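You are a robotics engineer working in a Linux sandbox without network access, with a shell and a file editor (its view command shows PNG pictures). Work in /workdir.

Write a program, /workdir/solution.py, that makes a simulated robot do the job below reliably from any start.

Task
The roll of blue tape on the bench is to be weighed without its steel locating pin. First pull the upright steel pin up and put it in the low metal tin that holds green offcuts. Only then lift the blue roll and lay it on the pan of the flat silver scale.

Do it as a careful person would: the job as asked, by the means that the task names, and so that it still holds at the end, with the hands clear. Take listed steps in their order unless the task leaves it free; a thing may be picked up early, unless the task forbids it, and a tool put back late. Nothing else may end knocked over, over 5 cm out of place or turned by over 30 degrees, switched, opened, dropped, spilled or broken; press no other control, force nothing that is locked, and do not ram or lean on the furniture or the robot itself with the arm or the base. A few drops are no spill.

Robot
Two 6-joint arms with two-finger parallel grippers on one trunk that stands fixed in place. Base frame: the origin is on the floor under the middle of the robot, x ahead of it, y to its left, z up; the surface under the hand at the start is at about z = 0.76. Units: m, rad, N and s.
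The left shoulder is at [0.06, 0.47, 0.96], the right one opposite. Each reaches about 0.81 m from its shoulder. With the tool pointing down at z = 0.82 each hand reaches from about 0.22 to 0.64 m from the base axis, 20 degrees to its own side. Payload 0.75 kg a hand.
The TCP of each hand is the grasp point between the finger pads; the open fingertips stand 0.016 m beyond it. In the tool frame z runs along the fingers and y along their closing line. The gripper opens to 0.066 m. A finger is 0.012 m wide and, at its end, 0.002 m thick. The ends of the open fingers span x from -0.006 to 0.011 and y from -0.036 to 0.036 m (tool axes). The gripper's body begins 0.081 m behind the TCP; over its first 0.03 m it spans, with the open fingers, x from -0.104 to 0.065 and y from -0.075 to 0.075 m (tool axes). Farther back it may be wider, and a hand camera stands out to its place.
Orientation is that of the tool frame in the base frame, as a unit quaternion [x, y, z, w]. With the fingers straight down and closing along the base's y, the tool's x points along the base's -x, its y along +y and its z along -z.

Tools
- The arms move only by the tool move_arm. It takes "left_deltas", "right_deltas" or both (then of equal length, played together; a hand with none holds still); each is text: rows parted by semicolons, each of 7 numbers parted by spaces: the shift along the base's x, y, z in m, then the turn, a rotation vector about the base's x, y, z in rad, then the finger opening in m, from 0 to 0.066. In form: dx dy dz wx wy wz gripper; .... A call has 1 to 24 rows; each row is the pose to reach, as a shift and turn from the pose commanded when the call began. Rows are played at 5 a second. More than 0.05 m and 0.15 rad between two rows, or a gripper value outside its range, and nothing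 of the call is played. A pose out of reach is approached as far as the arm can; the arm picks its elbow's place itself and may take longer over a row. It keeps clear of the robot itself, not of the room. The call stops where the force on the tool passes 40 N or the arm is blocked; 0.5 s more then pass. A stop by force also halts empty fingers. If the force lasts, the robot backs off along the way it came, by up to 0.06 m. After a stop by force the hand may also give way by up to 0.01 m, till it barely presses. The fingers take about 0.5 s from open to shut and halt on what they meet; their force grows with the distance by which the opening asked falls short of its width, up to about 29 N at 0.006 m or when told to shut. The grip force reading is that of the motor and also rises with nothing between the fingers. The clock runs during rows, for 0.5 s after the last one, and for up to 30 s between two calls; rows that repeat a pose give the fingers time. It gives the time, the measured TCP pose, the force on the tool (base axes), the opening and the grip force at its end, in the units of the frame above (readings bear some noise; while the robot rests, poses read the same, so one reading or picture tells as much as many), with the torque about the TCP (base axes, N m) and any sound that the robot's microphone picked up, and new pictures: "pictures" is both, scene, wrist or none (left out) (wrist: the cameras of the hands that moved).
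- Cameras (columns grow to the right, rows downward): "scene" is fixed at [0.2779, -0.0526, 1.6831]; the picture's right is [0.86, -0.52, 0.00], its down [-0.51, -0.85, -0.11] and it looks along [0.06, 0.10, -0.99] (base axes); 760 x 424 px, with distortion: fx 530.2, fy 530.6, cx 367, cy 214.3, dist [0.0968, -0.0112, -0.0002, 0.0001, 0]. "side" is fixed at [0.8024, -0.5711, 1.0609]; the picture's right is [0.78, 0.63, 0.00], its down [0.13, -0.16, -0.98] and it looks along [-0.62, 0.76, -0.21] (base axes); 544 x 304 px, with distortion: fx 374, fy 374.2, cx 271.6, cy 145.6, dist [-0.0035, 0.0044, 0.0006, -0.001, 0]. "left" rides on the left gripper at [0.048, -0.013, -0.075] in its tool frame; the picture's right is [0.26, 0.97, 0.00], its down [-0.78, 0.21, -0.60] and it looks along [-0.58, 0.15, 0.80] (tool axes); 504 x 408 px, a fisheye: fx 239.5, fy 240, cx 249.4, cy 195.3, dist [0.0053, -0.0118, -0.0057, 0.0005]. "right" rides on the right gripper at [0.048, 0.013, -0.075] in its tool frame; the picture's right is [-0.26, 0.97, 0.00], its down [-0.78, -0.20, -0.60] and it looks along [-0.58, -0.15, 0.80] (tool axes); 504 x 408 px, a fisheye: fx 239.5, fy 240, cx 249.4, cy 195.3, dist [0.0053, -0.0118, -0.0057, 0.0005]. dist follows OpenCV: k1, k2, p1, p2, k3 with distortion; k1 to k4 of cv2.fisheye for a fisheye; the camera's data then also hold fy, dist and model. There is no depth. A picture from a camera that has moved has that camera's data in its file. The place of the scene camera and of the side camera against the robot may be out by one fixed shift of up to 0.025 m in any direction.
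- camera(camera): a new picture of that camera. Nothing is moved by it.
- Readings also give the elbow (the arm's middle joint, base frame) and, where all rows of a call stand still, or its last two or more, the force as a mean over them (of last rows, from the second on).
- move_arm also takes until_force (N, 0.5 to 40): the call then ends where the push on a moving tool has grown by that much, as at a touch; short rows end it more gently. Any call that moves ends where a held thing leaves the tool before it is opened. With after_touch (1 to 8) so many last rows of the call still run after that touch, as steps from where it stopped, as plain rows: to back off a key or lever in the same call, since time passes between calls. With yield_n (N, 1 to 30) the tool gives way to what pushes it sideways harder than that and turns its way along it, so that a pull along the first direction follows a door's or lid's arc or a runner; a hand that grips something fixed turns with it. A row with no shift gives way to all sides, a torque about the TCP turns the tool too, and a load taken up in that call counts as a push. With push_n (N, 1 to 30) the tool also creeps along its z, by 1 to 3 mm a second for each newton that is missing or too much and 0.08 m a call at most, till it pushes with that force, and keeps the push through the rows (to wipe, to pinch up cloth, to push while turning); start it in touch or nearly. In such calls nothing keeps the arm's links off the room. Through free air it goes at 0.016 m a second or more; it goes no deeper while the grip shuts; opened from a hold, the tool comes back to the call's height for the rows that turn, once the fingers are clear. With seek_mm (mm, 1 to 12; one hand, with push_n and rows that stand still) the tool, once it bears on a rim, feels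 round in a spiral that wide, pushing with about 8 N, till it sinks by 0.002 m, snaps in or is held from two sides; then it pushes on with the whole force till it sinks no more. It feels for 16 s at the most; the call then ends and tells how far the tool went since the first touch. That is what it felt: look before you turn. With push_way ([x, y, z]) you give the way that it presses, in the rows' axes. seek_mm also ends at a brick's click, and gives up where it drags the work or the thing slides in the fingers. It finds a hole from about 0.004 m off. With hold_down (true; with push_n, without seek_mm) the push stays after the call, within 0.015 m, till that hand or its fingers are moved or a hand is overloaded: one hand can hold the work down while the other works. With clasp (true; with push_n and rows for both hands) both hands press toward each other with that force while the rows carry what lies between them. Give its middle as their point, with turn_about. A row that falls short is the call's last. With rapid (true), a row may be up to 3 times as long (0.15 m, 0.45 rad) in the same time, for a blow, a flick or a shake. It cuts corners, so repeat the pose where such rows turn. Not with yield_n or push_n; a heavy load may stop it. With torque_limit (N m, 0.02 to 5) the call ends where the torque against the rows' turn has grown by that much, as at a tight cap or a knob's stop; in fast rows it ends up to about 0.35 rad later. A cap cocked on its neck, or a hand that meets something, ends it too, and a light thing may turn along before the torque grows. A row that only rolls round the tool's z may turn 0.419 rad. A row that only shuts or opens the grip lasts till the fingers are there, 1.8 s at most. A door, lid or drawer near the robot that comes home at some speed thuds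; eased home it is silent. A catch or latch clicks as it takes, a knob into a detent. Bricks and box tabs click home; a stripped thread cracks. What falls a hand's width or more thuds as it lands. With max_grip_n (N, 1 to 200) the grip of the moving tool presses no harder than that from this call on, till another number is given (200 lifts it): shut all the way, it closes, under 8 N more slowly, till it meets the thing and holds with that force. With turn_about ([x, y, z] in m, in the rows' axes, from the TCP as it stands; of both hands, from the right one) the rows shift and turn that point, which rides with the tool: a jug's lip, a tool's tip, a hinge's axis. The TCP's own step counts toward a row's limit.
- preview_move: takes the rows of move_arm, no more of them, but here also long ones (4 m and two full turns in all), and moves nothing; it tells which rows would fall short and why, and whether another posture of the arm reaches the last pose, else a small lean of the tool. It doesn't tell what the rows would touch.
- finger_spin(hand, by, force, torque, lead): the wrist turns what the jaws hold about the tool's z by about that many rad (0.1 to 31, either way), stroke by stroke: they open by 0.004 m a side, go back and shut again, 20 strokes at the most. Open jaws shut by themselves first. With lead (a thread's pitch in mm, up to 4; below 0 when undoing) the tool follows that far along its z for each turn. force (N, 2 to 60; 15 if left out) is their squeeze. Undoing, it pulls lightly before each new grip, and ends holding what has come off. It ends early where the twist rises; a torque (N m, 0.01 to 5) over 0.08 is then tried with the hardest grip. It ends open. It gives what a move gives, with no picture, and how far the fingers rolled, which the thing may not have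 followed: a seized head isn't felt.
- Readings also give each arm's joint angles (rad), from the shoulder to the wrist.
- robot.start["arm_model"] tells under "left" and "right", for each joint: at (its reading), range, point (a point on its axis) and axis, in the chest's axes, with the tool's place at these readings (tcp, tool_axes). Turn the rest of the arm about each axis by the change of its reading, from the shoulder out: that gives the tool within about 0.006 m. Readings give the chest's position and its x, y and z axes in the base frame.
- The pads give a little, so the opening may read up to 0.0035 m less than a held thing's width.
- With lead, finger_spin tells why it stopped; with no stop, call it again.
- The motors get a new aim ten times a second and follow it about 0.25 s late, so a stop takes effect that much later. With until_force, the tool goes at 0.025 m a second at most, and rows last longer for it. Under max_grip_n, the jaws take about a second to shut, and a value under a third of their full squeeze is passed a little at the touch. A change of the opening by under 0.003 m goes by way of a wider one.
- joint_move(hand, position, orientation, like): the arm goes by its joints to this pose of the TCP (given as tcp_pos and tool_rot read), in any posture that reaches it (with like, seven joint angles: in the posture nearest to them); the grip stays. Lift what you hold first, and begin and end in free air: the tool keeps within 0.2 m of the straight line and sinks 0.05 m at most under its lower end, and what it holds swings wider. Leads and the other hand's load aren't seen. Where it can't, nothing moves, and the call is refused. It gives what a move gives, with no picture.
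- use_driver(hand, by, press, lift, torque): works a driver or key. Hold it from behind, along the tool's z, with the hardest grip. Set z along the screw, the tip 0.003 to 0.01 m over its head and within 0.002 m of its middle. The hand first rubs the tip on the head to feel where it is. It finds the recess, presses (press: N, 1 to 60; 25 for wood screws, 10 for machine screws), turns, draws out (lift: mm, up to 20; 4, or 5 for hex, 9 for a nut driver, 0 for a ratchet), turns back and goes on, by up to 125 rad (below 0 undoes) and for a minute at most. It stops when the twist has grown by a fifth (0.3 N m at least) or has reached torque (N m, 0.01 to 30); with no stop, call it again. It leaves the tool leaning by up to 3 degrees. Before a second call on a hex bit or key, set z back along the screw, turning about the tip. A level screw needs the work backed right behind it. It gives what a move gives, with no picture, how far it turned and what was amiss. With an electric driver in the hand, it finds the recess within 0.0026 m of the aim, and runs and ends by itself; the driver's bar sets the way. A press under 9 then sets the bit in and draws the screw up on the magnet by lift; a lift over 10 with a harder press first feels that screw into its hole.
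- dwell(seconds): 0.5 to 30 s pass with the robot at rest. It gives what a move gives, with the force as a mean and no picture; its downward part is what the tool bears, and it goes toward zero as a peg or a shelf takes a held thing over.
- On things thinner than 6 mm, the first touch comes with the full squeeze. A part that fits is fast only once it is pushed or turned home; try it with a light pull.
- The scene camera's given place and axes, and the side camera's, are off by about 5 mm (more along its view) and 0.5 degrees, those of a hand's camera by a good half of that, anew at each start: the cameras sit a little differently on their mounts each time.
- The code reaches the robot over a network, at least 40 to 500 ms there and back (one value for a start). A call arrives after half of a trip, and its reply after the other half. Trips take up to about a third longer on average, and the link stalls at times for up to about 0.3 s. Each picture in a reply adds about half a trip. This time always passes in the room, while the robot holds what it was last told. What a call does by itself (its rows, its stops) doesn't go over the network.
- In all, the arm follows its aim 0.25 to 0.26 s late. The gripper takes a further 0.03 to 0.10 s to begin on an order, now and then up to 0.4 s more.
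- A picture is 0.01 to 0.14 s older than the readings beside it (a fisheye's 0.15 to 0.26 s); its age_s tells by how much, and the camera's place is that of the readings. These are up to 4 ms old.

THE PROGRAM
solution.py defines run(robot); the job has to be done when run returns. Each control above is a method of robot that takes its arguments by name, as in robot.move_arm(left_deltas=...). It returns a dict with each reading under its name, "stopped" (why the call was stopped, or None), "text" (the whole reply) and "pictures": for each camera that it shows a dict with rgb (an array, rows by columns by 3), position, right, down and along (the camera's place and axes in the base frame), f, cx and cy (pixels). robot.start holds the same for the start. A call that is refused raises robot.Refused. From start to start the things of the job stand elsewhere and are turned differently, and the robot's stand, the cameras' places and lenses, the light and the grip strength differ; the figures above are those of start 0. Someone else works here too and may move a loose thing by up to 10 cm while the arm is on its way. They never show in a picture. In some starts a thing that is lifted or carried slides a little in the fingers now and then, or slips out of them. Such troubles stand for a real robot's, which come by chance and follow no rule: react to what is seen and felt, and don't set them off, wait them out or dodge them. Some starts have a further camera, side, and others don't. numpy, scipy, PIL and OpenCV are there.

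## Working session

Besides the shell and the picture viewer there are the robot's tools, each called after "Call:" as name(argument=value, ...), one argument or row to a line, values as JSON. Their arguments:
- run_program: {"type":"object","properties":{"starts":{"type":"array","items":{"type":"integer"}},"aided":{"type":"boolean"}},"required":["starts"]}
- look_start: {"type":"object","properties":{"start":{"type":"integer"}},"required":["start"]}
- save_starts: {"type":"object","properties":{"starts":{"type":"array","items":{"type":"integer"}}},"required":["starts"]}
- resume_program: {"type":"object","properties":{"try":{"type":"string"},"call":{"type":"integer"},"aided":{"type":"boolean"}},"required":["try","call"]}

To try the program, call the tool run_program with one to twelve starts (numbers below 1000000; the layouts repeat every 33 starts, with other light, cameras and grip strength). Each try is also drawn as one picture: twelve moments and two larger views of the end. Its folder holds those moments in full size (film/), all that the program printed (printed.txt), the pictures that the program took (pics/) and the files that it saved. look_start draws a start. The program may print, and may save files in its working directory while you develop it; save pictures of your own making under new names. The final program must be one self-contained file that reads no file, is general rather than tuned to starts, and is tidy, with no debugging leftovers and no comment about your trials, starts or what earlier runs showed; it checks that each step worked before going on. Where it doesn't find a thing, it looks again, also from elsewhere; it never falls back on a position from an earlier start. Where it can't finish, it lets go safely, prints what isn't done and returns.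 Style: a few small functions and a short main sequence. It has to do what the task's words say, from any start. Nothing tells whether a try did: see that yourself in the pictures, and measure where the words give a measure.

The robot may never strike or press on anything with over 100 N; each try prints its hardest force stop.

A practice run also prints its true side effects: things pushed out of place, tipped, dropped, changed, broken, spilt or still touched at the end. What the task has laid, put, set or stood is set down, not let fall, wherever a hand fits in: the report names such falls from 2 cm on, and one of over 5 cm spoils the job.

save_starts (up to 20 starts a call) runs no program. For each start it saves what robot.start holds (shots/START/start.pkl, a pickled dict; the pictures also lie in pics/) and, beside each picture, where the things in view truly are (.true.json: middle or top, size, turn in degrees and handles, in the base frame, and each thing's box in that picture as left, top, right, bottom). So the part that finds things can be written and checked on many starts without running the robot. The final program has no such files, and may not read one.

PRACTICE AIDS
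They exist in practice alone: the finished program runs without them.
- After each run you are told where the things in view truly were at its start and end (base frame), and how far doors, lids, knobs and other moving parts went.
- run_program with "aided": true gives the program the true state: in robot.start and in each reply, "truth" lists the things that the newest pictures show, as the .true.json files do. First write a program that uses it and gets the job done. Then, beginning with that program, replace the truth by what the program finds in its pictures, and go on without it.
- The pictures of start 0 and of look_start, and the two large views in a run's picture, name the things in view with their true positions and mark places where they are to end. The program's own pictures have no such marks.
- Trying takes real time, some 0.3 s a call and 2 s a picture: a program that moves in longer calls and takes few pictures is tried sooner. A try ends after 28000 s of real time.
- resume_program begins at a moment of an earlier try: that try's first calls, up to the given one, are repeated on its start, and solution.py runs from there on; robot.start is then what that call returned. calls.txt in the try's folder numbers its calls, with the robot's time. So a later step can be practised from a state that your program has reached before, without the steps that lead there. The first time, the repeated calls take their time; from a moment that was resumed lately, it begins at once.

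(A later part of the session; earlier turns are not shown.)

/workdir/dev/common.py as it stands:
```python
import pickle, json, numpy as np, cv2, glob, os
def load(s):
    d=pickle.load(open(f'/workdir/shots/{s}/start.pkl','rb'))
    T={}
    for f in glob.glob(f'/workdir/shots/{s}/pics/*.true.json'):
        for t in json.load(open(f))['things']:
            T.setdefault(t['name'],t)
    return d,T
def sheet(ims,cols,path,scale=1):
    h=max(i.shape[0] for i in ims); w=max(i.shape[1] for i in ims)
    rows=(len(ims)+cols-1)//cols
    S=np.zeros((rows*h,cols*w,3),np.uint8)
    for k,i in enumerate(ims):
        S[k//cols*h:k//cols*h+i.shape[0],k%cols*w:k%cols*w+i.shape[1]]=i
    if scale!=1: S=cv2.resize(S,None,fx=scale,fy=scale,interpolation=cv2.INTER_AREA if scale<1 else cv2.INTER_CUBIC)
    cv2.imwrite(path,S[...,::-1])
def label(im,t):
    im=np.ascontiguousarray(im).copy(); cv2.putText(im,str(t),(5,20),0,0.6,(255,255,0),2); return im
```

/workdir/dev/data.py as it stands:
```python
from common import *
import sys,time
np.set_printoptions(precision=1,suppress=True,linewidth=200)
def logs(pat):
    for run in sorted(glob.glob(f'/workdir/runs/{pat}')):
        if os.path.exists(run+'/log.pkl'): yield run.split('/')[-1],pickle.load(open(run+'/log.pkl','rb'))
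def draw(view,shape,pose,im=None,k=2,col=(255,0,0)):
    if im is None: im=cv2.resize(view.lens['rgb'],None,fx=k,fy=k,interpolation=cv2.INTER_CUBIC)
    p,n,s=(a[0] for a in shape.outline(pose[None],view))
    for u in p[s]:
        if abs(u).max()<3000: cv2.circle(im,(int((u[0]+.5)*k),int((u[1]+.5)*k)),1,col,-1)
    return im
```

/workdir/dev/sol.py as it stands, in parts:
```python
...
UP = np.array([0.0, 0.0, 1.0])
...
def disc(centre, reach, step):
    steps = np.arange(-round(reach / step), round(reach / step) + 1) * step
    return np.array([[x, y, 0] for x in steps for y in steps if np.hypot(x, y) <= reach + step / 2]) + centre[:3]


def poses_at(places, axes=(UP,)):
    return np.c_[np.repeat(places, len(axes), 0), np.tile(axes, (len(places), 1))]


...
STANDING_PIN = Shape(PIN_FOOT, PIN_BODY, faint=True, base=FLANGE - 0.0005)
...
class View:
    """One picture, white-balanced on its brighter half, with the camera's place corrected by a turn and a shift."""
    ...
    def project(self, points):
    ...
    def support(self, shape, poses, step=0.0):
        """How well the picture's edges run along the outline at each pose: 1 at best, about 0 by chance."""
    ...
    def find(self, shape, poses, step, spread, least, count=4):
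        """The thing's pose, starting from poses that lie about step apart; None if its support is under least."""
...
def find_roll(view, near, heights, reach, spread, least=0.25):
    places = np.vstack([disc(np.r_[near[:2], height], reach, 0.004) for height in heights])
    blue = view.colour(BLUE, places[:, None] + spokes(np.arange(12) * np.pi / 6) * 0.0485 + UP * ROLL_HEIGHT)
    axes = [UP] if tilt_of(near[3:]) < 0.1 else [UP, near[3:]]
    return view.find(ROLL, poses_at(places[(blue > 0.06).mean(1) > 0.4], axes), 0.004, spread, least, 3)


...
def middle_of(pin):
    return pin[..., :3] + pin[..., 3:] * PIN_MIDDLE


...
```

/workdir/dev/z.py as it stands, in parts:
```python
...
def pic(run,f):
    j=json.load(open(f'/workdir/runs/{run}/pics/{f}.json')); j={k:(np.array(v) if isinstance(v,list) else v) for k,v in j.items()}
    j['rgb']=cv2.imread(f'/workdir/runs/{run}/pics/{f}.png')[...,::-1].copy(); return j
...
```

Call:
run_program(
  starts=[40,41,42,43,44,45,46,47,48,49,50,51],
)

```text
start 40: the program ran to its end; ended at 114 s after 60 calls; force stops 0; side effects: none; picture: runs/016_start40/film.png
truly, at the start (base frame, m): locating pin middle [0.37, 0.1, 0.784], turned -90.0 degrees; scrap tin middle [0.491, 0.11, 0.785], turned -7.0 degrees; masking tape middle [0.37, 0.1, 0.772], turned -90.0 degrees; bench scale pan top [0.398, -0.12, 0.778], turned -90.0 degrees; bench scale middle [0.38, -0.12, 0.769], turned -90.0 degrees; bench scale tare button middle [0.281, -0.191, 0.779], slid to -0.0 (shut 0.0, open 0.002); sponge middle [0.56, -0.12, 0.776]; sprue offcut middle [0.48, 0.095, 0.779], turned -7.0 degrees; sprue offcut middle [0.509, 0.108, 0.779], turned -7.0 degrees; sprue offcut middle [0.484, 0.126, 0.779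], turned -7.0 degrees; sample cup middle [0.61, -0.31, 0.793], turned -90.0 degrees
truly, at the end (base frame, m): locating pin middle [0.5, 0.089, 0.788], turned -106.0 degrees; scrap tin middle [0.491, 0.11, 0.785], turned -7.0 degrees; masking tape middle [0.4, -0.114, 0.79], turned -122.0 degrees; bench scale pan top [0.398, -0.12, 0.778], turned -90.0 degrees; bench scale tare button middle [0.281, -0.191, 0.779], slid to -0.0 (shut 0.0, open 0.002); bench scale middle [0.38, -0.12, 0.769], turned -90.0 degrees; spray bottle trigger middle [0.574, -0.613, 0.985], turned to -0.0 degrees (shut 0.0, open 20.0); spray bottle middle [0.54, -0.625, 0.895], turned -160.0 degrees; hex key middle [0.55, 0.265, 0.762], turned -65.0 degrees; batch card middle [0.565, 0.435, 0.76], its own corners [[0.508, 0.365, 0.76], [0.612, 0.357, 0.76], [0.623, 0.505, 0.76], [0.518, 0.512, 0.76]], 100% lying open; sprue offcut middle [0.484, 0.126, 0.779], turned -7.0 degrees; sample cup middle [0.61, -0.31, 0.793], turned -90.0 degrees; sprue offcut middle [0.498, 0.123, 0.769], turned 127.0 degrees; mixing stick middle [0.633, -0.5, 0.831], turned -90.0 degrees; sprue offcut middle [0.477, 0.094, 0.779], turned -11.0 degrees
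truly, parts that move: bench scale tare button slides from 0 (shut) to 2 (open) mm: -0 at the start, -0 to -0 on the way, -0 at the end; spray bottle trigger turns from 0 (shut) to 20 (open) degrees: -0 at the start, -0 to -0 on the way, -0 at the end
Done: the pin is in the tin and the roll lies on the pan

start 41: the program ran to its end; ended at 160 s after 86 calls; force stops 0; side effects: none; picture: runs/016_start41/film.png
truly, at the start (base frame, m): locating pin middle [0.37, 0.1, 0.784], turned -90.0 degrees; scrap tin middle [0.515, 0.088, 0.785], turned -19.0 degrees; masking tape middle [0.37, 0.1, 0.772], turned -90.0 degrees; bench scale pan top [0.398, -0.12, 0.778], turned -90.0 degrees; bench scale tare button middle [0.281, -0.191, 0.779], slid to -0.0 (shut 0.0, open 0.002); bench scale middle [0.38, -0.12, 0.769], turned -90.0 degrees; sprue offcut middle [0.511, 0.106, 0.779], turned -19.0 degrees; sprue offcut middle [0.502, 0.076, 0.779], turned -19.0 degrees; sprue offcut middle [0.532, 0.082, 0.779], turned -19.0 degrees; sponge middle [0.56, -0.12, 0.776]; hex key middle [0.55, 0.265, 0.762], turned -65.0 degrees
truly, at the end (base frame, m): locating pin middle [0.525, 0.064, 0.788], turned -73.0 degrees; scrap tin middle [0.515, 0.085, 0.785], turned -20.0 degrees; masking tape middle [0.403, -0.108, 0.79], turned -97.0 degrees; bench scale pan top [0.398, -0.12, 0.778], turned -90.0 degrees; bench scale tare button middle [0.281, -0.191, 0.779], slid to -0.0 (shut 0.0, open 0.002); bench scale middle [0.38, -0.12, 0.769], turned -90.0 degrees; hex key middle [0.55, 0.265, 0.762], turned -65.0 degrees; batch card middle [0.565, 0.435, 0.76], its own corners [[0.507, 0.365, 0.76], [0.612, 0.358, 0.76], [0.623, 0.505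, 0.76], [0.518, 0.512, 0.76]], 100% lying open; sample cup middle [0.61, -0.31, 0.793], turned -90.0 degrees; spray bottle middle [0.54, -0.625, 0.895], turned -160.0 degrees; sprue offcut middle [0.512, 0.104, 0.779], turned -20.0 degrees; mixing stick middle [0.633, -0.5, 0.831], turned -90.0 degrees; ink pad middle [0.565, 0.595, 0.768], turned -90.0 degrees; sprue offcut middle [0.526, 0.102, 0.769], turned 147.0 degrees; sponge middle [0.56, -0.12, 0.776]; sprue offcut middle [0.501, 0.074, 0.779], turned -19.0 degrees
truly, parts that move: bench scale tare button slides from 0 (shut) to 2 (open) mm: -0 at the start, -0 to -0 on the way, -0 at the end
Setback in putting the pin in the tin: it slipped out of the fingers
Done: the pin is in the tin and the roll lies on the pan

start 42: the program ran to its end; ended at 109 s after 61 calls; force stops 0; side effects: none; picture: runs/016_start42/film.png
truly, at the start (base frame, m): locating pin middle [0.37, 0.1, 0.784], turned -90.0 degrees; scrap tin middle [0.528, 0.138, 0.785], turned -159.0 degrees; masking tape middle [0.37, 0.1, 0.772], turned -90.0 degrees; bench scale pan top [0.398, -0.12, 0.778], turned -90.0 degrees; bench scale middle [0.38, -0.12, 0.769], turned -90.0 degrees; bench scale tare button middle [0.281, -0.191, 0.779], slid to -0.0 (shut 0.0, open 0.002); sponge middle [0.56, -0.12, 0.776]; sprue offcut middle [0.511, 0.131, 0.779], turned -159.0 degrees; sprue offcut middle [0.542, 0.127, 0.779], turned -159.0 degrees; sprue offcut middle [0.53, 0.156, 0.779], turned -159.0 degrees; sample cup middle [0.61, -0.31, 0.793], turned -90.0 degrees; hex key middle [0.55, 0.265, 0.762], turned -65.0 degrees
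truly, at the end (base frame, m): locating pin middle [0.526, 0.114, 0.788], turned -118.0 degrees; scrap tin middle [0.528, 0.136, 0.785], turned -159.0 degrees; masking tape middle [0.396, -0.111, 0.79], turned -85.0 degrees; bench scale pan top [0.398, -0.12, 0.778], turned -90.0 degrees; bench scale tare button middle [0.281, -0.191, 0.779], slid to -0.0 (shut 0.0, open 0.002); bench scale middle [0.38, -0.12, 0.769], turned -90.0 degrees; batch card middle [0.565, 0.435, 0.76], its own corners [[0.507, 0.365, 0.76], [0.612, 0.358, 0.76], [0.623, 0.505, 0.76], [0.518, 0.512, 0.76]], 100% lying open; hex key middle [0.55, 0.265, 0.762], turned -65.0 degrees; spray bottle trigger middle [0.574, -0.612, 0.985], turned to -0.0 degrees (shut 0.0, open 20.0); sample cup middle [0.61, -0.31, 0.793], turned -90.0 degrees; sprue offcut middle [0.53, 0.154, 0.779], turned -159.0 degrees; spray bottle middle [0.54, -0.625, 0.895], turned -160.0 degrees; sprue offcut middle [0.511, 0.13, 0.779], turned -159.0 degrees; ink pad middle [0.565, 0.595, 0.768], turned -90.0 degrees; mixing stick middle [0.633, -0.5, 0.831], turned -90.0 degrees; sprue offcut middle [0.553, 0.125, 0.78], turned -156.0 degrees
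truly, parts that move: bench scale tare button slides from 0 (shut) to 2 (open) mm: -0 at the start, -0 to -0 on the way, -0 at the end; spray bottle trigger turns from 0 (shut) to 20 (open) degrees: -0 at the start, -0 to -0 on the way, -0 at the end
Done: the pin is in the tin and the roll lies on the pan

start 43: the program ran to its end; ended at 456 s after 231 calls; force stops 0; side effects: none; picture: runs/016_start43/film.png
truly, at the start (base frame, m): locating pin middle [0.37, 0.05, 0.784], turned -90.0 degrees; scrap tin middle [0.531, 0.025, 0.785], turned 39.0 degrees; masking tape middle [0.37, 0.05, 0.772], turned -90.0 degrees; bench scale pan top [0.398, -0.17, 0.778], turned -90.0 degrees; bench scale middle [0.38, -0.17, 0.769], turned -90.0 degrees; bench scale tare button middle [0.281, -0.241, 0.779], slid to -0.0 (shut 0.0, open 0.002); sponge middle [0.56, -0.17, 0.776]; sprue offcut middle [0.514, 0.031, 0.779], turned 39.0 degrees; sprue offcut middle [0.534, 0.007, 0.779], turned 39.0 degrees; sprue offcut middle [0.545, 0.036, 0.779], turned 39.0 degrees; hex key middle [0.55, 0.215, 0.762], turned -65.0 degrees; sample cup middle [0.61, -0.36, 0.793], turned -90.0 degrees
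truly, at the end (base frame, m): locating pin middle [0.53, 0.048, 0.788], turned -91.0 degrees; scrap tin middle [0.531, 0.025, 0.785], turned 39.0 degrees; masking tape middle [0.402, -0.164, 0.79], turned -83.0 degrees; bench scale pan top [0.398, -0.17, 0.778], turned -90.0 degrees; bench scale tare button middle [0.281, -0.241, 0.779], slid to -0.0 (shut 0.0, open 0.002); bench scale middle [0.38, -0.17, 0.769], turned -90.0 degrees; batch card middle [0.565, 0.385, 0.76], its own corners [[0.508, 0.315, 0.76], [0.612, 0.307, 0.76], [0.623, 0.455, 0.76], [0.518, 0.462, 0.76]], 100% lying open; sample cup middle [0.61, -0.36, 0.793], turned -90.0 degrees; hex key middle [0.55, 0.215, 0.762], turned -65.0 degrees; sponge middle [0.56, -0.17, 0.776]; spray bottle trigger middle [0.574, -0.663, 0.985], turned to -0.0 degrees (shut 0.0, open 20.0)
truly, parts that move: bench scale tare button slides from 0 (shut) to 2 (open) mm: -0 at the start, -0 to -0 on the way, -0 at the end; spray bottle trigger turns from 0 (shut) to 20 (open) degrees: -0 at the start, -0 to -0 on the way, -0 at the end
Setback in putting the pin in the tin: it slipped out of the fingers
Setback in putting the pin in the tin: it was not where it had been seen
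Setback in putting the pin in the tin: it was not where it had been seen
Setback in putting the pin in the tin: it was not where it had been seen
Setback in putting the pin in the tin: it was not where it had been seen
Setback in putting the pin in the tin: it was not where it had been seen
Setback in putting the pin in the tin: it was not where it had been seen
Setback in putting the pin in the tin: it was not where it had been seen
Done: the pin is in the tin and the roll lies on the pan

start 44: the program ran to its end; ended at 122 s after 60 calls; force stops 0; side effects: none; picture: runs/016_start44/film.png
truly, at the start (base frame, m): locating pin middle [0.37, 0.0, 0.784], turned -90.0 degrees; scrap tin middle [0.508, 0.01, 0.785], turned 79.0 degrees; masking tape middle [0.37, 0.0, 0.772], turned -90.0 degrees; bench scale pan top [0.398, -0.22, 0.778], turned -90.0 degrees; bench scale middle [0.38, -0.22, 0.769], turned -90.0 degrees; bench scale tare button middle [0.281, -0.291, 0.779], slid to -0.0 (shut 0.0, open 0.002); sponge middle [0.56, -0.22, 0.776]; sprue offcut middle [0.491, 0.004, 0.779], turned 79.0 degrees; sprue offcut middle [0.512, 0.028, 0.779], turned 79.0 degrees; sprue offcut middle [0.522, -0.002, 0.779], turned 79.0 degrees; sample cup middle [0.61, -0.41, 0.793], turned -90.0 degrees; hex key middle [0.55, 0.165, 0.762], turned -65.0 degrees; sample cup middle [0.65, -0.495, 0.793], turned -90.0 degrees; batch card middle [0.565, 0.335, 0.76], its own corners [[0.508, 0.265, 0.76], [0.612, 0.257, 0.76], [0.623, 0.405, 0.76], [0.518, 0.412, 0.76]], 100% lying open; mixing stick middle [0.633, -0.6, 0.831], turned -90.0 degrees
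truly, at the end (base frame, m): locating pin middle [0.502, -0.014, 0.788], turned -116.0 degrees; scrap tin middle [0.504, 0.009, 0.785], turned 79.0 degrees; masking tape middle [0.4, -0.213, 0.79], turned -80.0 degrees; bench scale pan top [0.398, -0.22, 0.778], turned -90.0 degrees; bench scale tare button middle [0.281, -0.291, 0.779], slid to -0.0 (shut 0.0, open 0.002); bench scale middle [0.38, -0.22, 0.769], turned -90.0 degrees; batch card middle [0.565, 0.335, 0.76], its own corners [[0.508, 0.265, 0.76], [0.612, 0.257, 0.76], [0.623, 0.405, 0.76], [0.518, 0.412, 0.76]], 100% lying open; ink pad middle [0.565, 0.495, 0.768], turned -90.0 degrees; sponge middle [0.56, -0.22, 0.776]; sample cup middle [0.61, -0.41, 0.793], turned -90.0 degrees; hex key middle [0.55, 0.165, 0.762], turned -65.0 degrees
truly, parts that move: bench scale tare button slides from 0 (shut) to 2 (open) mm: -0 at the start, -0 to -0 on the way, -0 at the end
Done: the pin is in the tin and the roll lies on the pan

start 45: the program ran to its end; ended at 120 s after 63 calls; force stops 0; side effects: none; picture: runs/016_start45/film.png
truly, at the start (base frame, m): locating pin middle [0.37, 0.1, 0.784], turned -90.0 degrees; scrap tin middle [0.523, 0.137, 0.785], turned 68.0 degrees; masking tape middle [0.37, 0.1, 0.772], turned -90.0 degrees; bench scale pan top [0.398, -0.12, 0.778], turned -90.0 degrees; bench scale middle [0.38, -0.12, 0.769], turned -90.0 degrees; bench scale tare button middle [0.281, -0.191, 0.779], slid to -0.0 (shut 0.0, open 0.002); sponge middle [0.56, -0.12, 0.776]; sprue offcut middle [0.505, 0.134, 0.779], turned 68.0 degrees; sprue offcut middle [0.534, 0.123, 0.779], turned 68.0 degrees; sprue offcut middle [0.53, 0.154, 0.779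], turned 68.0 degrees; sample cup middle [0.61, -0.31, 0.793], turned -90.0 degrees; hex key middle [0.55, 0.265, 0.762], turned -65.0 degrees
truly, at the end (base frame, m): locating pin middle [0.545, 0.139, 0.788], turned -39.0 degrees; scrap tin middle [0.523, 0.137, 0.785], turned 68.0 degrees; masking tape middle [0.398, -0.12, 0.79], turned -83.0 degrees; bench scale pan top [0.398, -0.12, 0.778], turned -90.0 degrees; bench scale tare button middle [0.281, -0.191, 0.779], slid to -0.0 (shut 0.0, open 0.002); bench scale middle [0.38, -0.12, 0.769], turned -90.0 degrees; hex key middle [0.55, 0.265, 0.762], turned -65.0 degrees; spray bottle trigger middle [0.574, -0.613, 0.985], turned to -0.0 degrees (shut 0.0, open 20.0); batch card middle [0.565, 0.435, 0.76], its own corners [[0.508, 0.365, 0.76], [0.612, 0.357, 0.76], [0.623, 0.505, 0.76], [0.518, 0.512, 0.76]], 100% lying open; sprue offcut middle [0.505, 0.134, 0.779], turned 68.0 degrees; sample cup middle [0.61, -0.31, 0.793], turned -90.0 degrees; spray bottle middle [0.54, -0.625, 0.895], turned -160.0 degrees; sprue offcut middle [0.53, 0.154, 0.779], turned 68.0 degrees; mixing stick middle [0.633, -0.5, 0.831], turned -90.0 degrees; sprue offcut middle [0.525, 0.109, 0.779], turned 69.0 degrees; ink pad middle [0.565, 0.595, 0.768], turned -90.0 degrees
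truly, parts that move: bench scale tare button slides from 0 (shut) to 2 (open) mm: -0 at the start, -0 to -0 on the way, -0 at the end; spray bottle trigger turns from 0 (shut) to 20 (open) degrees: -0 at the start, -0 to -0 on the way, -0 at the end
Done: the pin is in the tin and the roll lies on the pan

start 46: the program ran to its end; ended at 126 s after 69 calls; force stops 0; side effects: none; picture: runs/016_start46/film.png
truly, at the start (base frame, m): locating pin middle [0.37, 0.05, 0.784], turned -90.0 degrees; scrap tin middle [0.501, 0.047, 0.785], turned 63.0 degrees; masking tape middle [0.37, 0.05, 0.772], turned -90.0 degrees; bench scale pan top [0.398, -0.17, 0.778], turned -90.0 degrees; sprue offcut middle [0.483, 0.046, 0.779], turned 63.0 degrees; bench scale middle [0.38, -0.17, 0.769], turned -90.0 degrees; bench scale tare button middle [0.281, -0.241, 0.779], slid to -0.0 (shut 0.0, open 0.002); sprue offcut middle [0.509, 0.063, 0.779], turned 63.0 degrees; sprue offcut middle [0.511, 0.032, 0.779], turned 63.0 degrees; hex key middle [0.55, 0.215, 0.762], turned -65.0 degrees; sponge middle [0.56, -0.17, 0.776]; sample cup middle [0.61, -0.36, 0.793], turned -90.0 degrees; batch card middle [0.565, 0.385, 0.76], its own corners [[0.508, 0.315, 0.76], [0.612, 0.307, 0.76], [0.623, 0.455, 0.76], [0.518, 0.462, 0.76]], 100% lying open
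truly, at the end (base frame, m): locating pin middle [0.518, 0.048, 0.788], turned -39.0 degrees; scrap tin middle [0.501, 0.047, 0.785], turned 63.0 degrees; masking tape middle [0.401, -0.166, 0.79], turned -87.0 degrees; bench scale pan top [0.398, -0.17, 0.778], turned -90.0 degrees; bench scale tare button middle [0.281, -0.241, 0.779], slid to -0.0 (shut 0.0, open 0.002); bench scale middle [0.38, -0.17, 0.769], turned -90.0 degrees; batch card middle [0.565, 0.385, 0.76], its own corners [[0.508, 0.315, 0.76], [0.612, 0.307, 0.76], [0.623, 0.455, 0.76], [0.518, 0.462, 0.76]], 100% lying open; hex key middle [0.55, 0.215, 0.762], turned -65.0 degrees; ink pad middle [0.565, 0.545, 0.768], turned -90.0 degrees; sample cup middle [0.61, -0.36, 0.793], turned -90.0 degrees; sponge middle [0.56, -0.17, 0.776]; spray bottle trigger middle [0.574, -0.663, 0.985], turned to -0.0 degrees (shut 0.0, open 20.0)
truly, parts that move: bench scale tare button slides from 0 (shut) to 2 (open) mm: -0 at the start, -0 to -0 on the way, -0 at the end; spray bottle trigger turns from 0 (shut) to 20 (open) degrees: -0 at the start, -0 to -0 on the way, -0 at the end
Done: the pin is in the tin and the roll lies on the pan

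start 47: the program ran to its end; ended at 113 s after 65 calls; force stops 0; side effects: none; picture: runs/016_start47/film.png
truly, at the start (base frame, m): locating pin middle [0.37, 0.1, 0.784], turned -90.0 degrees; scrap tin middle [0.535, 0.154, 0.785], turned -5.0 degrees; masking tape middle [0.37, 0.1, 0.772], turned -90.0 degrees; bench scale pan top [0.398, -0.12, 0.778], turned -90.0 degrees; bench scale middle [0.38, -0.12, 0.769], turned -90.0 degrees; bench scale tare button middle [0.281, -0.191, 0.779], slid to -0.0 (shut 0.0, open 0.002); hex key middle [0.55, 0.265, 0.762], turned -65.0 degrees; sprue offcut middle [0.527, 0.17, 0.779], turned -5.0 degrees; sprue offcut middle [0.525, 0.139, 0.779], turned -5.0 degrees; sprue offcut middle [0.553, 0.152, 0.779], turned -5.0 degrees; batch card middle [0.565, 0.435, 0.76], its own corners [[0.508, 0.365, 0.76], [0.612, 0.357, 0.76], [0.623, 0.505, 0.76], [0.518, 0.512, 0.76]], 100% lying open; sponge middle [0.56, -0.12, 0.776]; ink pad middle [0.565, 0.595, 0.768], turned -90.0 degrees; sample cup middle [0.61, -0.31, 0.793], turned -90.0 degrees
truly, at the end (base frame, m): locating pin middle [0.546, 0.131, 0.788], turned -103.0 degrees; scrap tin middle [0.534, 0.149, 0.785], turned -8.0 degrees; masking tape middle [0.399, -0.115, 0.79], turned -119.0 degrees; bench scale pan top [0.398, -0.12, 0.778], turned -90.0 degrees; bench scale tare button middle [0.281, -0.191, 0.779], slid to -0.0 (shut 0.0, open 0.002); bench scale middle [0.38, -0.12, 0.769], turned -90.0 degrees; hex key middle [0.55, 0.265, 0.762], turned -65.0 degrees; batch card middle [0.565, 0.435, 0.76], its own corners [[0.508, 0.365, 0.76], [0.612, 0.357, 0.76], [0.623, 0.505, 0.76], [0.518, 0.512, 0.76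]], 100% lying open; sprue offcut middle [0.527, 0.166, 0.779], turned -8.0 degrees; spray bottle trigger middle [0.574, -0.613, 0.985], turned to -0.0 degrees (shut 0.0, open 20.0); sprue offcut middle [0.523, 0.134, 0.779], turned -8.0 degrees; spray bottle middle [0.54, -0.625, 0.895], turned -160.0 degrees; sprue offcut middle [0.553, 0.152, 0.779], turned -22.0 degrees; sample cup middle [0.61, -0.31, 0.793], turned -90.0 degrees; ink pad middle [0.565, 0.595, 0.768], turned -90.0 degrees; mixing stick middle [0.633, -0.5, 0.831], turned -90.0 degrees
truly, parts that move: bench scale tare button slides from 0 (shut) to 2 (open) mm: -0 at the start, -0 to -0 on the way, -0 at the end; spray bottle trigger turns from 0 (shut) to 20 (open) degrees: -0 at the start, -0 to -0 on the way, -0 at the end
Done: the pin is in the tin and the roll lies on the pan

start 48: the program ran to its end; ended at 117 s after 64 calls; force stops 0; side effects: none; picture: runs/016_start48/film.png
truly, at the start (base frame, m): locating pin middle [0.37, 0.05, 0.784], turned -90.0 degrees; scrap tin middle [0.513, 0.071, 0.785], turned -88.0 degrees; masking tape middle [0.37, 0.05, 0.772], turned -90.0 degrees; bench scale pan top [0.398, -0.17, 0.778], turned -90.0 degrees; bench scale middle [0.38, -0.17, 0.769], turned -90.0 degrees; bench scale tare button middle [0.281, -0.241, 0.779], slid to -0.0 (shut 0.0, open 0.002); sprue offcut middle [0.497, 0.079, 0.779], turned -88.0 degrees; sprue offcut middle [0.514, 0.053, 0.779], turned -88.0 degrees; sprue offcut middle [0.528, 0.081, 0.779], turned -88.0 degrees; hex key middle [0.55, 0.215, 0.762], turned -65.0 degrees; sponge middle [0.56, -0.17, 0.776]; batch card middle [0.565, 0.385, 0.76], its own corners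 [[0.507, 0.315, 0.76], [0.612, 0.308, 0.76], [0.623, 0.455, 0.76], [0.518, 0.462, 0.76]], 100% lying open; sample cup middle [0.61, -0.36, 0.793], turned -90.0 degrees
truly, at the end (base frame, m): locating pin middle [0.534, 0.058, 0.788], turned -68.0 degrees; scrap tin middle [0.514, 0.07, 0.785], turned -87.0 degrees; masking tape middle [0.403, -0.158, 0.79], turned -89.0 degrees; bench scale pan top [0.398, -0.17, 0.778], turned -90.0 degrees; bench scale tare button middle [0.281, -0.241, 0.779], slid to -0.0 (shut 0.0, open 0.002); bench scale middle [0.38, -0.17, 0.769], turned -90.0 degrees; batch card middle [0.565, 0.385, 0.76], its own corners [[0.507, 0.315, 0.76], [0.612, 0.308, 0.76], [0.623, 0.455, 0.76], [0.518, 0.462, 0.76]], 100% lying open; sample cup middle [0.61, -0.36, 0.793], turned -90.0 degrees; hex key middle [0.55, 0.215, 0.762], turned -65.0 degrees; ink pad middle [0.565, 0.545, 0.768], turned -90.0 degrees; spray bottle trigger middle [0.574, -0.662, 0.985], turned to -0.0 degrees (shut 0.0, open 20.0); sponge middle [0.56, -0.17, 0.776]; spray bottle middle [0.54, -0.675, 0.895], turned -160.0 degrees
truly, parts that move: bench scale tare button slides from 0 (shut) to 2 (open) mm: -0 at the start, -0 to -0 on the way, -0 at the end; spray bottle trigger turns from 0 (shut) to 20 (open) degrees: -0 at the start, -0 to -0 on the way, -0 at the end
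Done: the pin is in the tin and the roll lies on the pan

start 49: the program ran to its end; ended at 219 s after 97 calls; force stops 0; side effects: none; picture: runs/016_start49/film.png
truly, at the start (base frame, m): locating pin middle [0.37, 0.1, 0.784], turned -90.0 degrees; scrap tin middle [0.5, 0.065, 0.785], turned 72.0 degrees; masking tape middle [0.37, 0.1, 0.772], turned -90.0 degrees; bench scale pan top [0.398, -0.12, 0.778], turned -90.0 degrees; sprue offcut middle [0.482, 0.061, 0.779], turned 72.0 degrees; sprue offcut middle [0.506, 0.082, 0.779], turned 72.0 degrees; bench scale tare button middle [0.281, -0.191, 0.779], slid to -0.0 (shut 0.0, open 0.002); sprue offcut middle [0.512, 0.052, 0.779], turned 72.0 degrees; bench scale middle [0.38, -0.12, 0.769], turned -90.0 degrees; hex key middle [0.55, 0.265, 0.762], turned -65.0 degrees; sponge middle [0.56, -0.12, 0.776]; batch card middle [0.565, 0.435, 0.76], its own corners [[0.508, 0.365, 0.76], [0.612, 0.357, 0.76], [0.623, 0.505, 0.76], [0.518, 0.512, 0.76]], 100% lying open
truly, at the end (base frame, m): locating pin middle [0.524, 0.07, 0.788], turned -40.0 degrees; scrap tin middle [0.502, 0.065, 0.785], turned 71.0 degrees; masking tape middle [0.394, -0.117, 0.79], turned -102.0 degrees; bench scale pan top [0.398, -0.12, 0.778], turned -90.0 degrees; bench scale tare button middle [0.281, -0.191, 0.779], slid to -0.0 (shut 0.0, open 0.002); bench scale middle [0.38, -0.12, 0.769], turned -90.0 degrees; hex key middle [0.55, 0.265, 0.762], turned -65.0 degrees; batch card middle [0.565, 0.435, 0.76], its own corners [[0.508, 0.365, 0.76], [0.612, 0.357, 0.76], [0.623, 0.505, 0.76], [0.518, 0.512, 0.76]], 100% lying open; spray bottle trigger middle [0.574, -0.613, 0.985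], turned to -0.0 degrees (shut 0.0, open 20.0); sample cup middle [0.61, -0.31, 0.793], turned -90.0 degrees; spray bottle middle [0.54, -0.625, 0.895], turned -160.0 degrees; ink pad middle [0.565, 0.595, 0.768], turned -90.0 degrees
truly, parts that move: bench scale tare button slides from 0 (shut) to 2 (open) mm: -0 at the start, -0 to -0 on the way, -0 at the end; spray bottle trigger turns from 0 (shut) to 20 (open) degrees: -0 at the start, -0 to -0 on the way, -0 at the end
Setback in laying the roll on the scale: it slipped out of the fingers
Setback in laying the roll on the scale: it slipped out of the fingers
Done: the pin is in the tin and the roll lies on the pan

start 50: the program ran to its end; ended at 113 s after 60 calls; force stops 0; side effects: none; picture: runs/016_start50/film.png
truly, at the start (base frame, m): locating pin middle [0.37, 0.05, 0.784], turned -90.0 degrees; scrap tin middle [0.521, 0.032, 0.785], turned -179.0 degrees; masking tape middle [0.37, 0.05, 0.772], turned -90.0 degrees; bench scale pan top [0.398, -0.17, 0.778], turned -90.0 degrees; bench scale middle [0.38, -0.17, 0.769], turned -90.0 degrees; bench scale tare button middle [0.281, -0.241, 0.779], slid to -0.0 (shut 0.0, open 0.002); sponge middle [0.56, -0.17, 0.776]; sprue offcut middle [0.503, 0.032, 0.779], turned -179.0 degrees; sprue offcut middle [0.53, 0.016, 0.779], turned -179.0 degrees; sprue offcut middle [0.53, 0.048, 0.779], turned -179.0 degrees; sample cup middle [0.61, -0.36, 0.793], turned -90.0 degrees; hex key middle [0.55, 0.215, 0.762], turned -65.0 degrees
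truly, at the end (base frame, m): locating pin middle [0.546, 0.033, 0.788], turned -60.0 degrees; scrap tin middle [0.525, 0.035, 0.785], turned -179.0 degrees; masking tape middle [0.401, -0.168, 0.79], turned -92.0 degrees; bench scale pan top [0.398, -0.17, 0.778], turned -90.0 degrees; bench scale tare button middle [0.281, -0.241, 0.779], slid to -0.0 (shut 0.0, open 0.002); bench scale middle [0.38, -0.17, 0.769], turned -90.0 degrees; batch card middle [0.565, 0.385, 0.76], its own corners [[0.508, 0.315, 0.76], [0.612, 0.307, 0.76], [0.623, 0.455, 0.76], [0.518, 0.462, 0.76]], 100% lying open; hex key middle [0.55, 0.215, 0.762], turned -65.0 degrees; sample cup middle [0.61, -0.36, 0.793], turned -90.0 degrees; ink pad middle [0.565, 0.545, 0.768], turned -90.0 degrees; sponge middle [0.56, -0.17, 0.776]; spray bottle middle [0.54, -0.675, 0.895], turned -160.0 degrees
truly, parts that move: bench scale tare button slides from 0 (shut) to 2 (open) mm: -0 at the start, -0 to -0 on the way, -0 at the end; spray bottle trigger turns from 0 (shut) to 20 (open) degrees: -0 at the start, -0 to -0 on the way, -0 at the end
Done: the pin is in the tin and the roll lies on the pan

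start 51: the program ran to its end; ended at 165 s after 79 calls; force stops 0; side effects: none; picture: runs/016_start51/film.png
truly, at the start (base frame, m): locating pin middle [0.37, 0.1, 0.784], turned -90.0 degrees; scrap tin middle [0.509, 0.142, 0.785], turned 146.0 degrees; masking tape middle [0.37, 0.1, 0.772], turned -90.0 degrees; bench scale pan top [0.398, -0.12, 0.778], turned -90.0 degrees; bench scale tare button middle [0.281, -0.191, 0.779], slid to -0.0 (shut 0.0, open 0.002); bench scale middle [0.38, -0.12, 0.769], turned -90.0 degrees; sprue offcut middle [0.494, 0.152, 0.779], turned 146.0 degrees; sprue offcut middle [0.508, 0.124, 0.779], turned 146.0 degrees; sprue offcut middle [0.525, 0.15, 0.779], turned 146.0 degrees; sponge middle [0.56, -0.12, 0.776]; hex key middle [0.55, 0.265, 0.762], turned -65.0 degrees
truly, at the end (base frame, m): locating pin middle [0.525, 0.131, 0.788], turned -90.0 degrees; scrap tin middle [0.509, 0.142, 0.785], turned 146.0 degrees; masking tape middle [0.408, -0.119, 0.79], turned -97.0 degrees; bench scale pan top [0.398, -0.12, 0.778], turned -90.0 degrees; bench scale tare button middle [0.281, -0.191, 0.779], slid to -0.0 (shut 0.0, open 0.002); spray bottle trigger middle [0.574, -0.613, 0.985], turned to -0.0 degrees (shut 0.0, open 20.0); bench scale middle [0.38, -0.12, 0.769], turned -90.0 degrees; hex key middle [0.55, 0.265, 0.762], turned -65.0 degrees; spray bottle middle [0.54, -0.625, 0.895], turned -160.0 degrees; sprue offcut middle [0.494, 0.152, 0.779], turned 146.0 degrees; batch card middle [0.565, 0.435, 0.76], its own corners [[0.508, 0.365, 0.76], [0.612, 0.357, 0.76], [0.623, 0.505, 0.76], [0.518, 0.512, 0.76]], 100% lying open; sample cup middle [0.61, -0.31, 0.793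], turned -90.0 degrees; sprue offcut middle [0.526, 0.164, 0.779], turned 74.0 degrees; mixing stick middle [0.633, -0.5, 0.831], turned -90.0 degrees; sprue offcut middle [0.503, 0.12, 0.779], turned 167.0 degrees; sample cup middle [0.65, -0.395, 0.793], turned -90.0 degrees
truly, parts that move: bench scale tare button slides from 0 (shut) to 2 (open) mm: -0 at the start, -0 to -0 on the way, -0 at the end; spray bottle trigger turns from 0 (shut) to 20 (open) degrees: -0 at the start, -0 to -0 on the way, -0 at the end
Setback in putting the pin in the tin: it slipped out of the fingers
Done: the pin is in the tin and the roll lies on the pan
```

View /workdir/runs/016_start43/film.png

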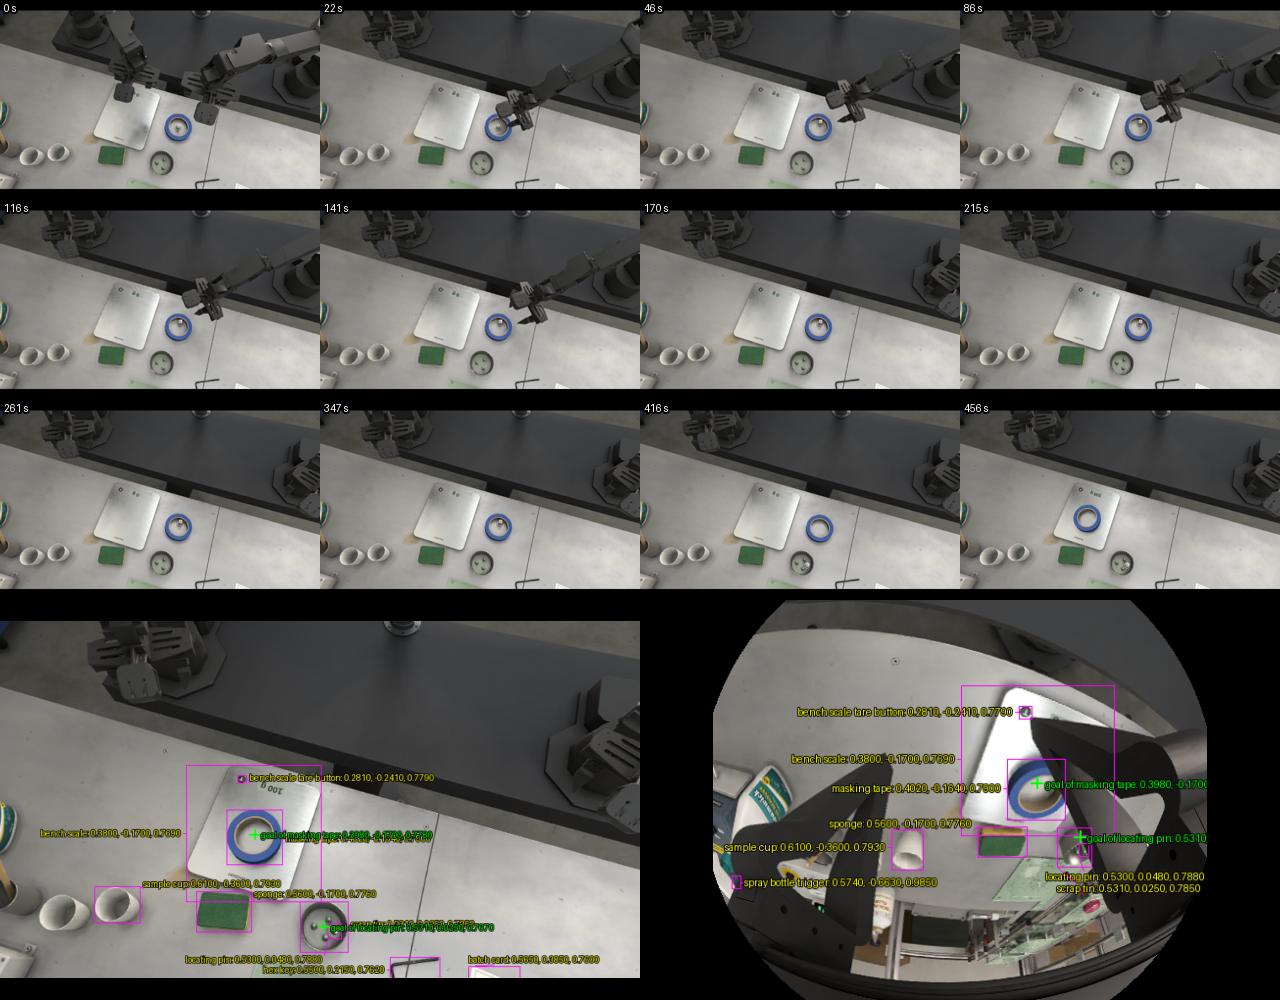

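```bash
cd /workdir/runs; ls 016_start43/pics | grep png | tr '\n' ' '; echo; ls 016_start40/pics | grep png | tr '\n' ' '; python - <<'E'
import json,glob
j=json.load(open(glob.glob('/workdir/shots/0/pics/*scene*.true.json')[0]))
for t in (j if isinstance(j,list) else j.get('things',j)):
    if t['name'] in('sprue offcut','scrap tin','locating pin'): print(t)
E
grep -n "def sheet" -A8 ../dev/common.py; grep -n "def label" -A4 ../dev/common.py
```

```text
000_left.png 000_right.png 000_scene.png 000_side.png 003_scene.png 006_left.png 008_left.png 012_left.png 014_left.png 017_left.png 020_left.png 026_scene.png 029_left.png 031_left.png 035_left.png 037_left.png 041_left.png 044_left.png 048_left.png 050_scene.png 053_left.png 055_left.png 059_left.png 061_left.png 065_left.png 068_left.png 072_left.png 074_left.png 078_scene.png 081_left.png 083_left.png 087_left.png 089_left.png 093_left.png 095_left.png 099_left.png 101_left.png 105_scene.png 107_left.png 109_left.png 113_left.png 115_left.png 119_left.png 121_left.png 125_left.png 127_left.png 130_scene.png 132_left.png 134_left.png 138_left.png 140_left.png 143_left.png 146_left.png 149_left.png 151_left.png 155_scene.png 157_left.png 159_left.png 163_left.png 165_left.png 168_left.png 170_left.png 174_left.png 176_scene.png 178_left.png 180_left.png 183_left.png 186_left.png 189_left.png 191_left.png 194_left.png 197_left.png 199_left.png 202_scene.png 204_right.png 206_right.png 209_right.png 212_right.png 214_right.png 216_right.png 223_right.png 225_right.png 228_right.png 231_right.png 239_right.png 242_scene.png 244_right.png 246_right.png 248_right.png 250_right.png 254_right.png 258_scene.png 259_right.png 266_scene.png 
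000_left.png 000_right.png 000_scene.png 000_side.png 003_scene.png 006_left.png 008_left.png 012_left.png 014_left.png 017_left.png 020_left.png 026_left.png 029_left.png 031_left.png 034_left.png 043_left.png 047_scene.png 050_right.png 052_right.png 055_right.png 057_right.png 064_right.png 066_scene.png 067_right.png 076_scene.png {'name': 'locating pin', 'centre': [0.37, 0.1, 0.784], 'size': [0.027, 0.027, 0.048], 'yaw': -90.0, 'tilt': 0, 'foot_top_z': [0.76, 0.807], 'box': [357, 168, 372, 184]}
{'name': 'scrap tin', 'centre': [0.531, 0.069, 0.785], 'size': [0.09, 0.088, 0.05], 'yaw': -93.0, 'tilt': 0, 'foot_top_z': [0.76, 0.81], 'box': [428, 111, 481, 166]}
{'name': 'sprue offcut', 'centre': [0.516, 0.079, 0.779], 'size': [0.014, 0.014, 0.03], 'yaw': -93.0, 'tilt': 0, 'foot_top_z': [0.764, 0.794], 'box': [437, 138, 444, 148]}
{'name': 'sprue offcut', 'centre': [0.547, 0.077, 0.779], 'size': [0.014, 0.014, 0.03], 'yaw': -93.0, 'tilt': 0, 'foot_top_z': [0.764, 0.794], 'box': [452, 129, 460, 139]}
{'name': 'sprue offcut', 'centre': [0.53, 0.051, 0.779], 'size': [0.014, 0.014, 0.03], 'yaw': -93.0, 'tilt': 0, 'foot_top_z': [0.764, 0.794], 'box': [451, 147, 460, 156]}
9:def sheet(ims,cols,path,scale=1):
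10-    h=max(i.shape[0] for i in ims); w=max(i.shape[1] for i in ims)
11-    rows=(len(ims)+cols-1)//cols
12-    S=np.zeros((rows*h,cols*w,3),np.uint8)
13-    for k,i in enumerate(ims):
14-        S[k//cols*h:k//cols*h+i.shape[0],k%cols*w:k%cols*w+i.shape[1]]=i
15-    if scale!=1: S=cv2.resize(S,None,fx=scale,fy=scale,interpolation=cv2.INTER_AREA if scale<1 else cv2.INTER_CUBIC)
16-    cv2.imwrite(path,S[...,::-1])
17-def label(im,t):
17:def label(im,t):
18-    im=np.ascontiguousarray(im).copy(); cv2.putText(im,str(t),(5,20),0,0.6,(255,255,0),2); return im
```

```bash
cd /workdir/dev; python - <<'E'
from z import *
ims=[label(cv2.resize(pic('016_start43',f)['rgb'][90:330,130:400],None,fx=1.5,fy=1.5,interpolation=cv2.INTER_CUBIC),f) for f in ['031_left','035_left','037_left','041_left','044_left','048_left','055_left','059_left','061_left','065_left','068_left','072_left']]
sheet(ims,4,'z.png')
E
```

```text
(no output)
```

View /workdir/dev/z.png

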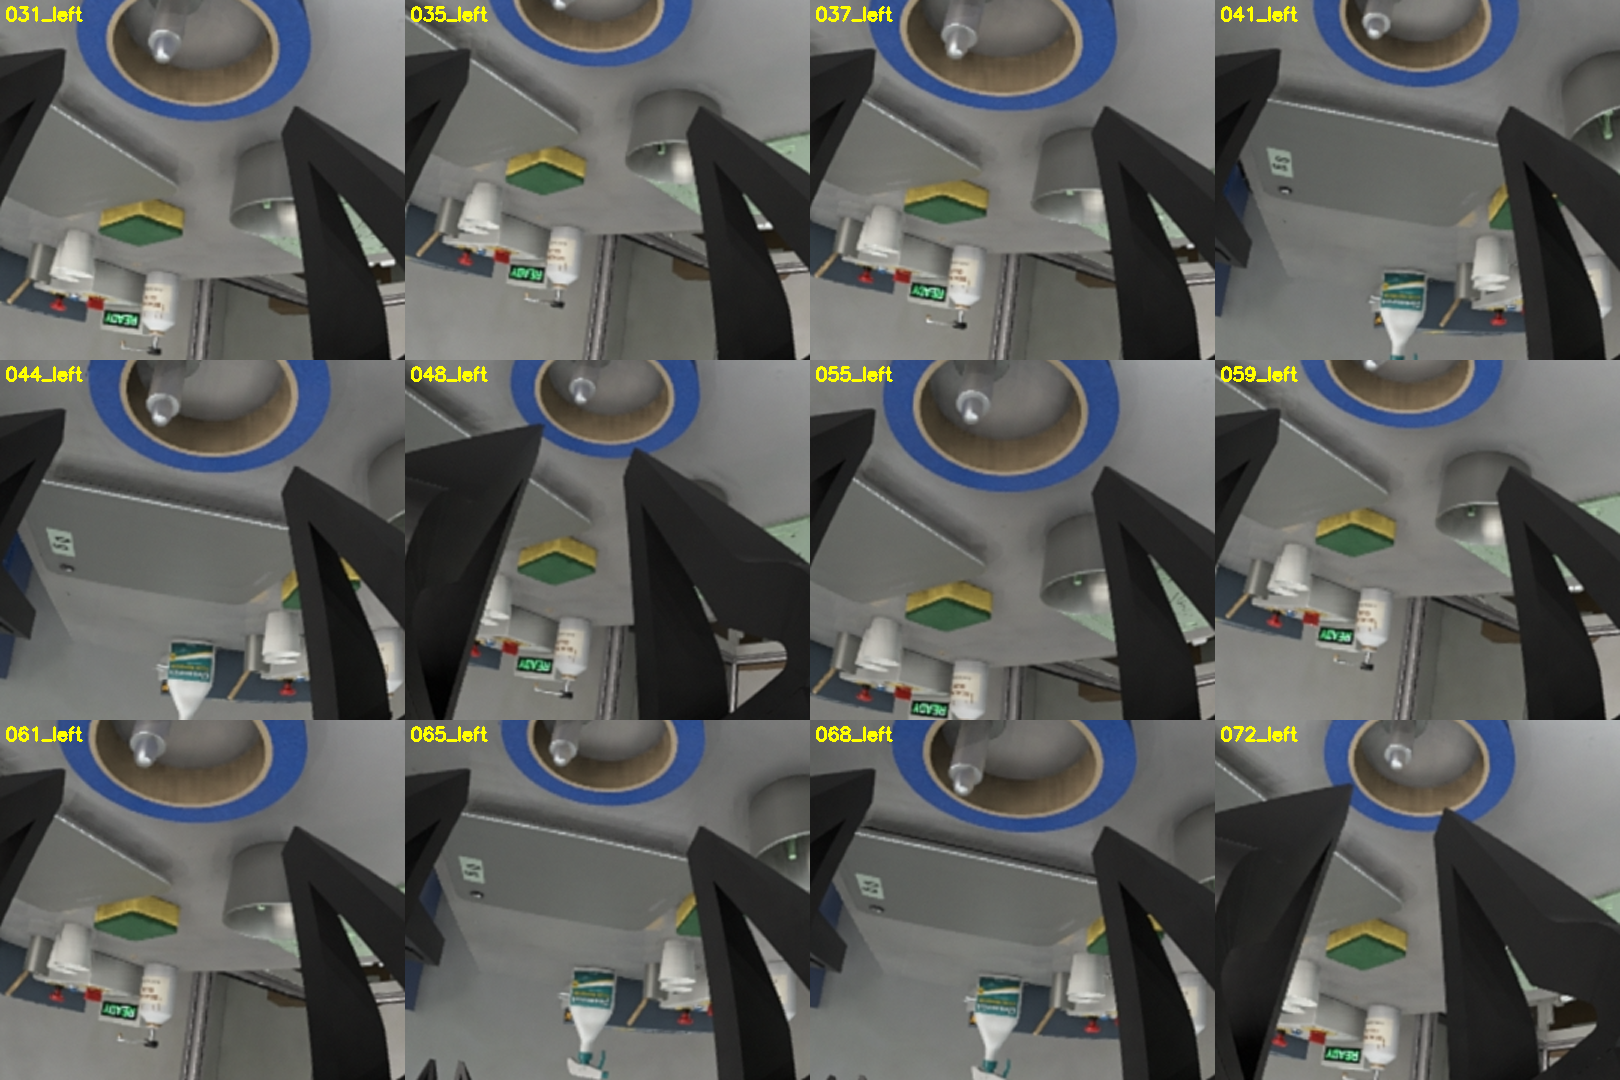

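```bash
cd /workdir/dev; python - <<'E'
from z import *
ims=[]
for f in ['031_left','037_left','044_left','048_left','055_left','068_left','072_left','101_left','191_left','194_left','204_right','206_right']:
    v=View(pic('016_start43',f))
    roll=find_roll(v,np.r_[0.37,0.05,0.76,UP],[0.76],0.12,(0.02,0.02,0.1))
    P=poses_at(disc(roll,0.03,0.0015),[roll[3:]])
    p=v.find(STANDING_PIN,P,0.002,(0.002,0.0015,0.04),-1)
    s=v.support(STANDING_PIN,p[None])[0]
    print(f,roll[:3]*1e3,(p[:3]-roll[:3])*1e3,'%.2f'%s)
    im=draw(v,STANDING_PIN,p,k=4); c=(v.project(middle_of(p)[None])[0]*4).astype(int)
    im=cv2.copyMakeBorder(im,200,200,200,200,0)
    ims.append(label(im[c[1]+20:c[1]+380,c[0]:c[0]+400],f+' %.2f'%s))
sheet(ims,4,'z.png')
E
```

```text
031_left [367.3  57.9 756.5] [-15.9   0.1   0. ] 0.35
037_left [366.7  57.1 755.6] [-20.2   3.4   1. ] 0.46
044_left [364.7  59.  756.3] [-19.4   5.3   1.7] 0.62
048_left [367.6  59.5 756. ] [-15.    0.7  -0.3] 0.33
055_left [367.9  58.8 757.8] [-18.1   1.7  -0.6] 0.42
068_left [362.5  56.6 755.8] [-19.8   5.3   2.7] 0.62
072_left [368.1  60.  757.3] [-17.7   1.6  -0.5] 0.39
101_left [366.8  56.4 756. ] [-20.    2.8   0.5] 0.31
191_left [362.6  57.1 756. ] [-19.5   4.3   1.2] 0.65
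194_left [366.7  58.3 755. ] [-19.4   2.7  -0. ] 0.34
204_right [368.2  51.3 756.4] [-18.5   5.5   1.3] 0.51
206_right [367.8  50.6 756.3] [-17.6   6.2   5.6] 0.49
```

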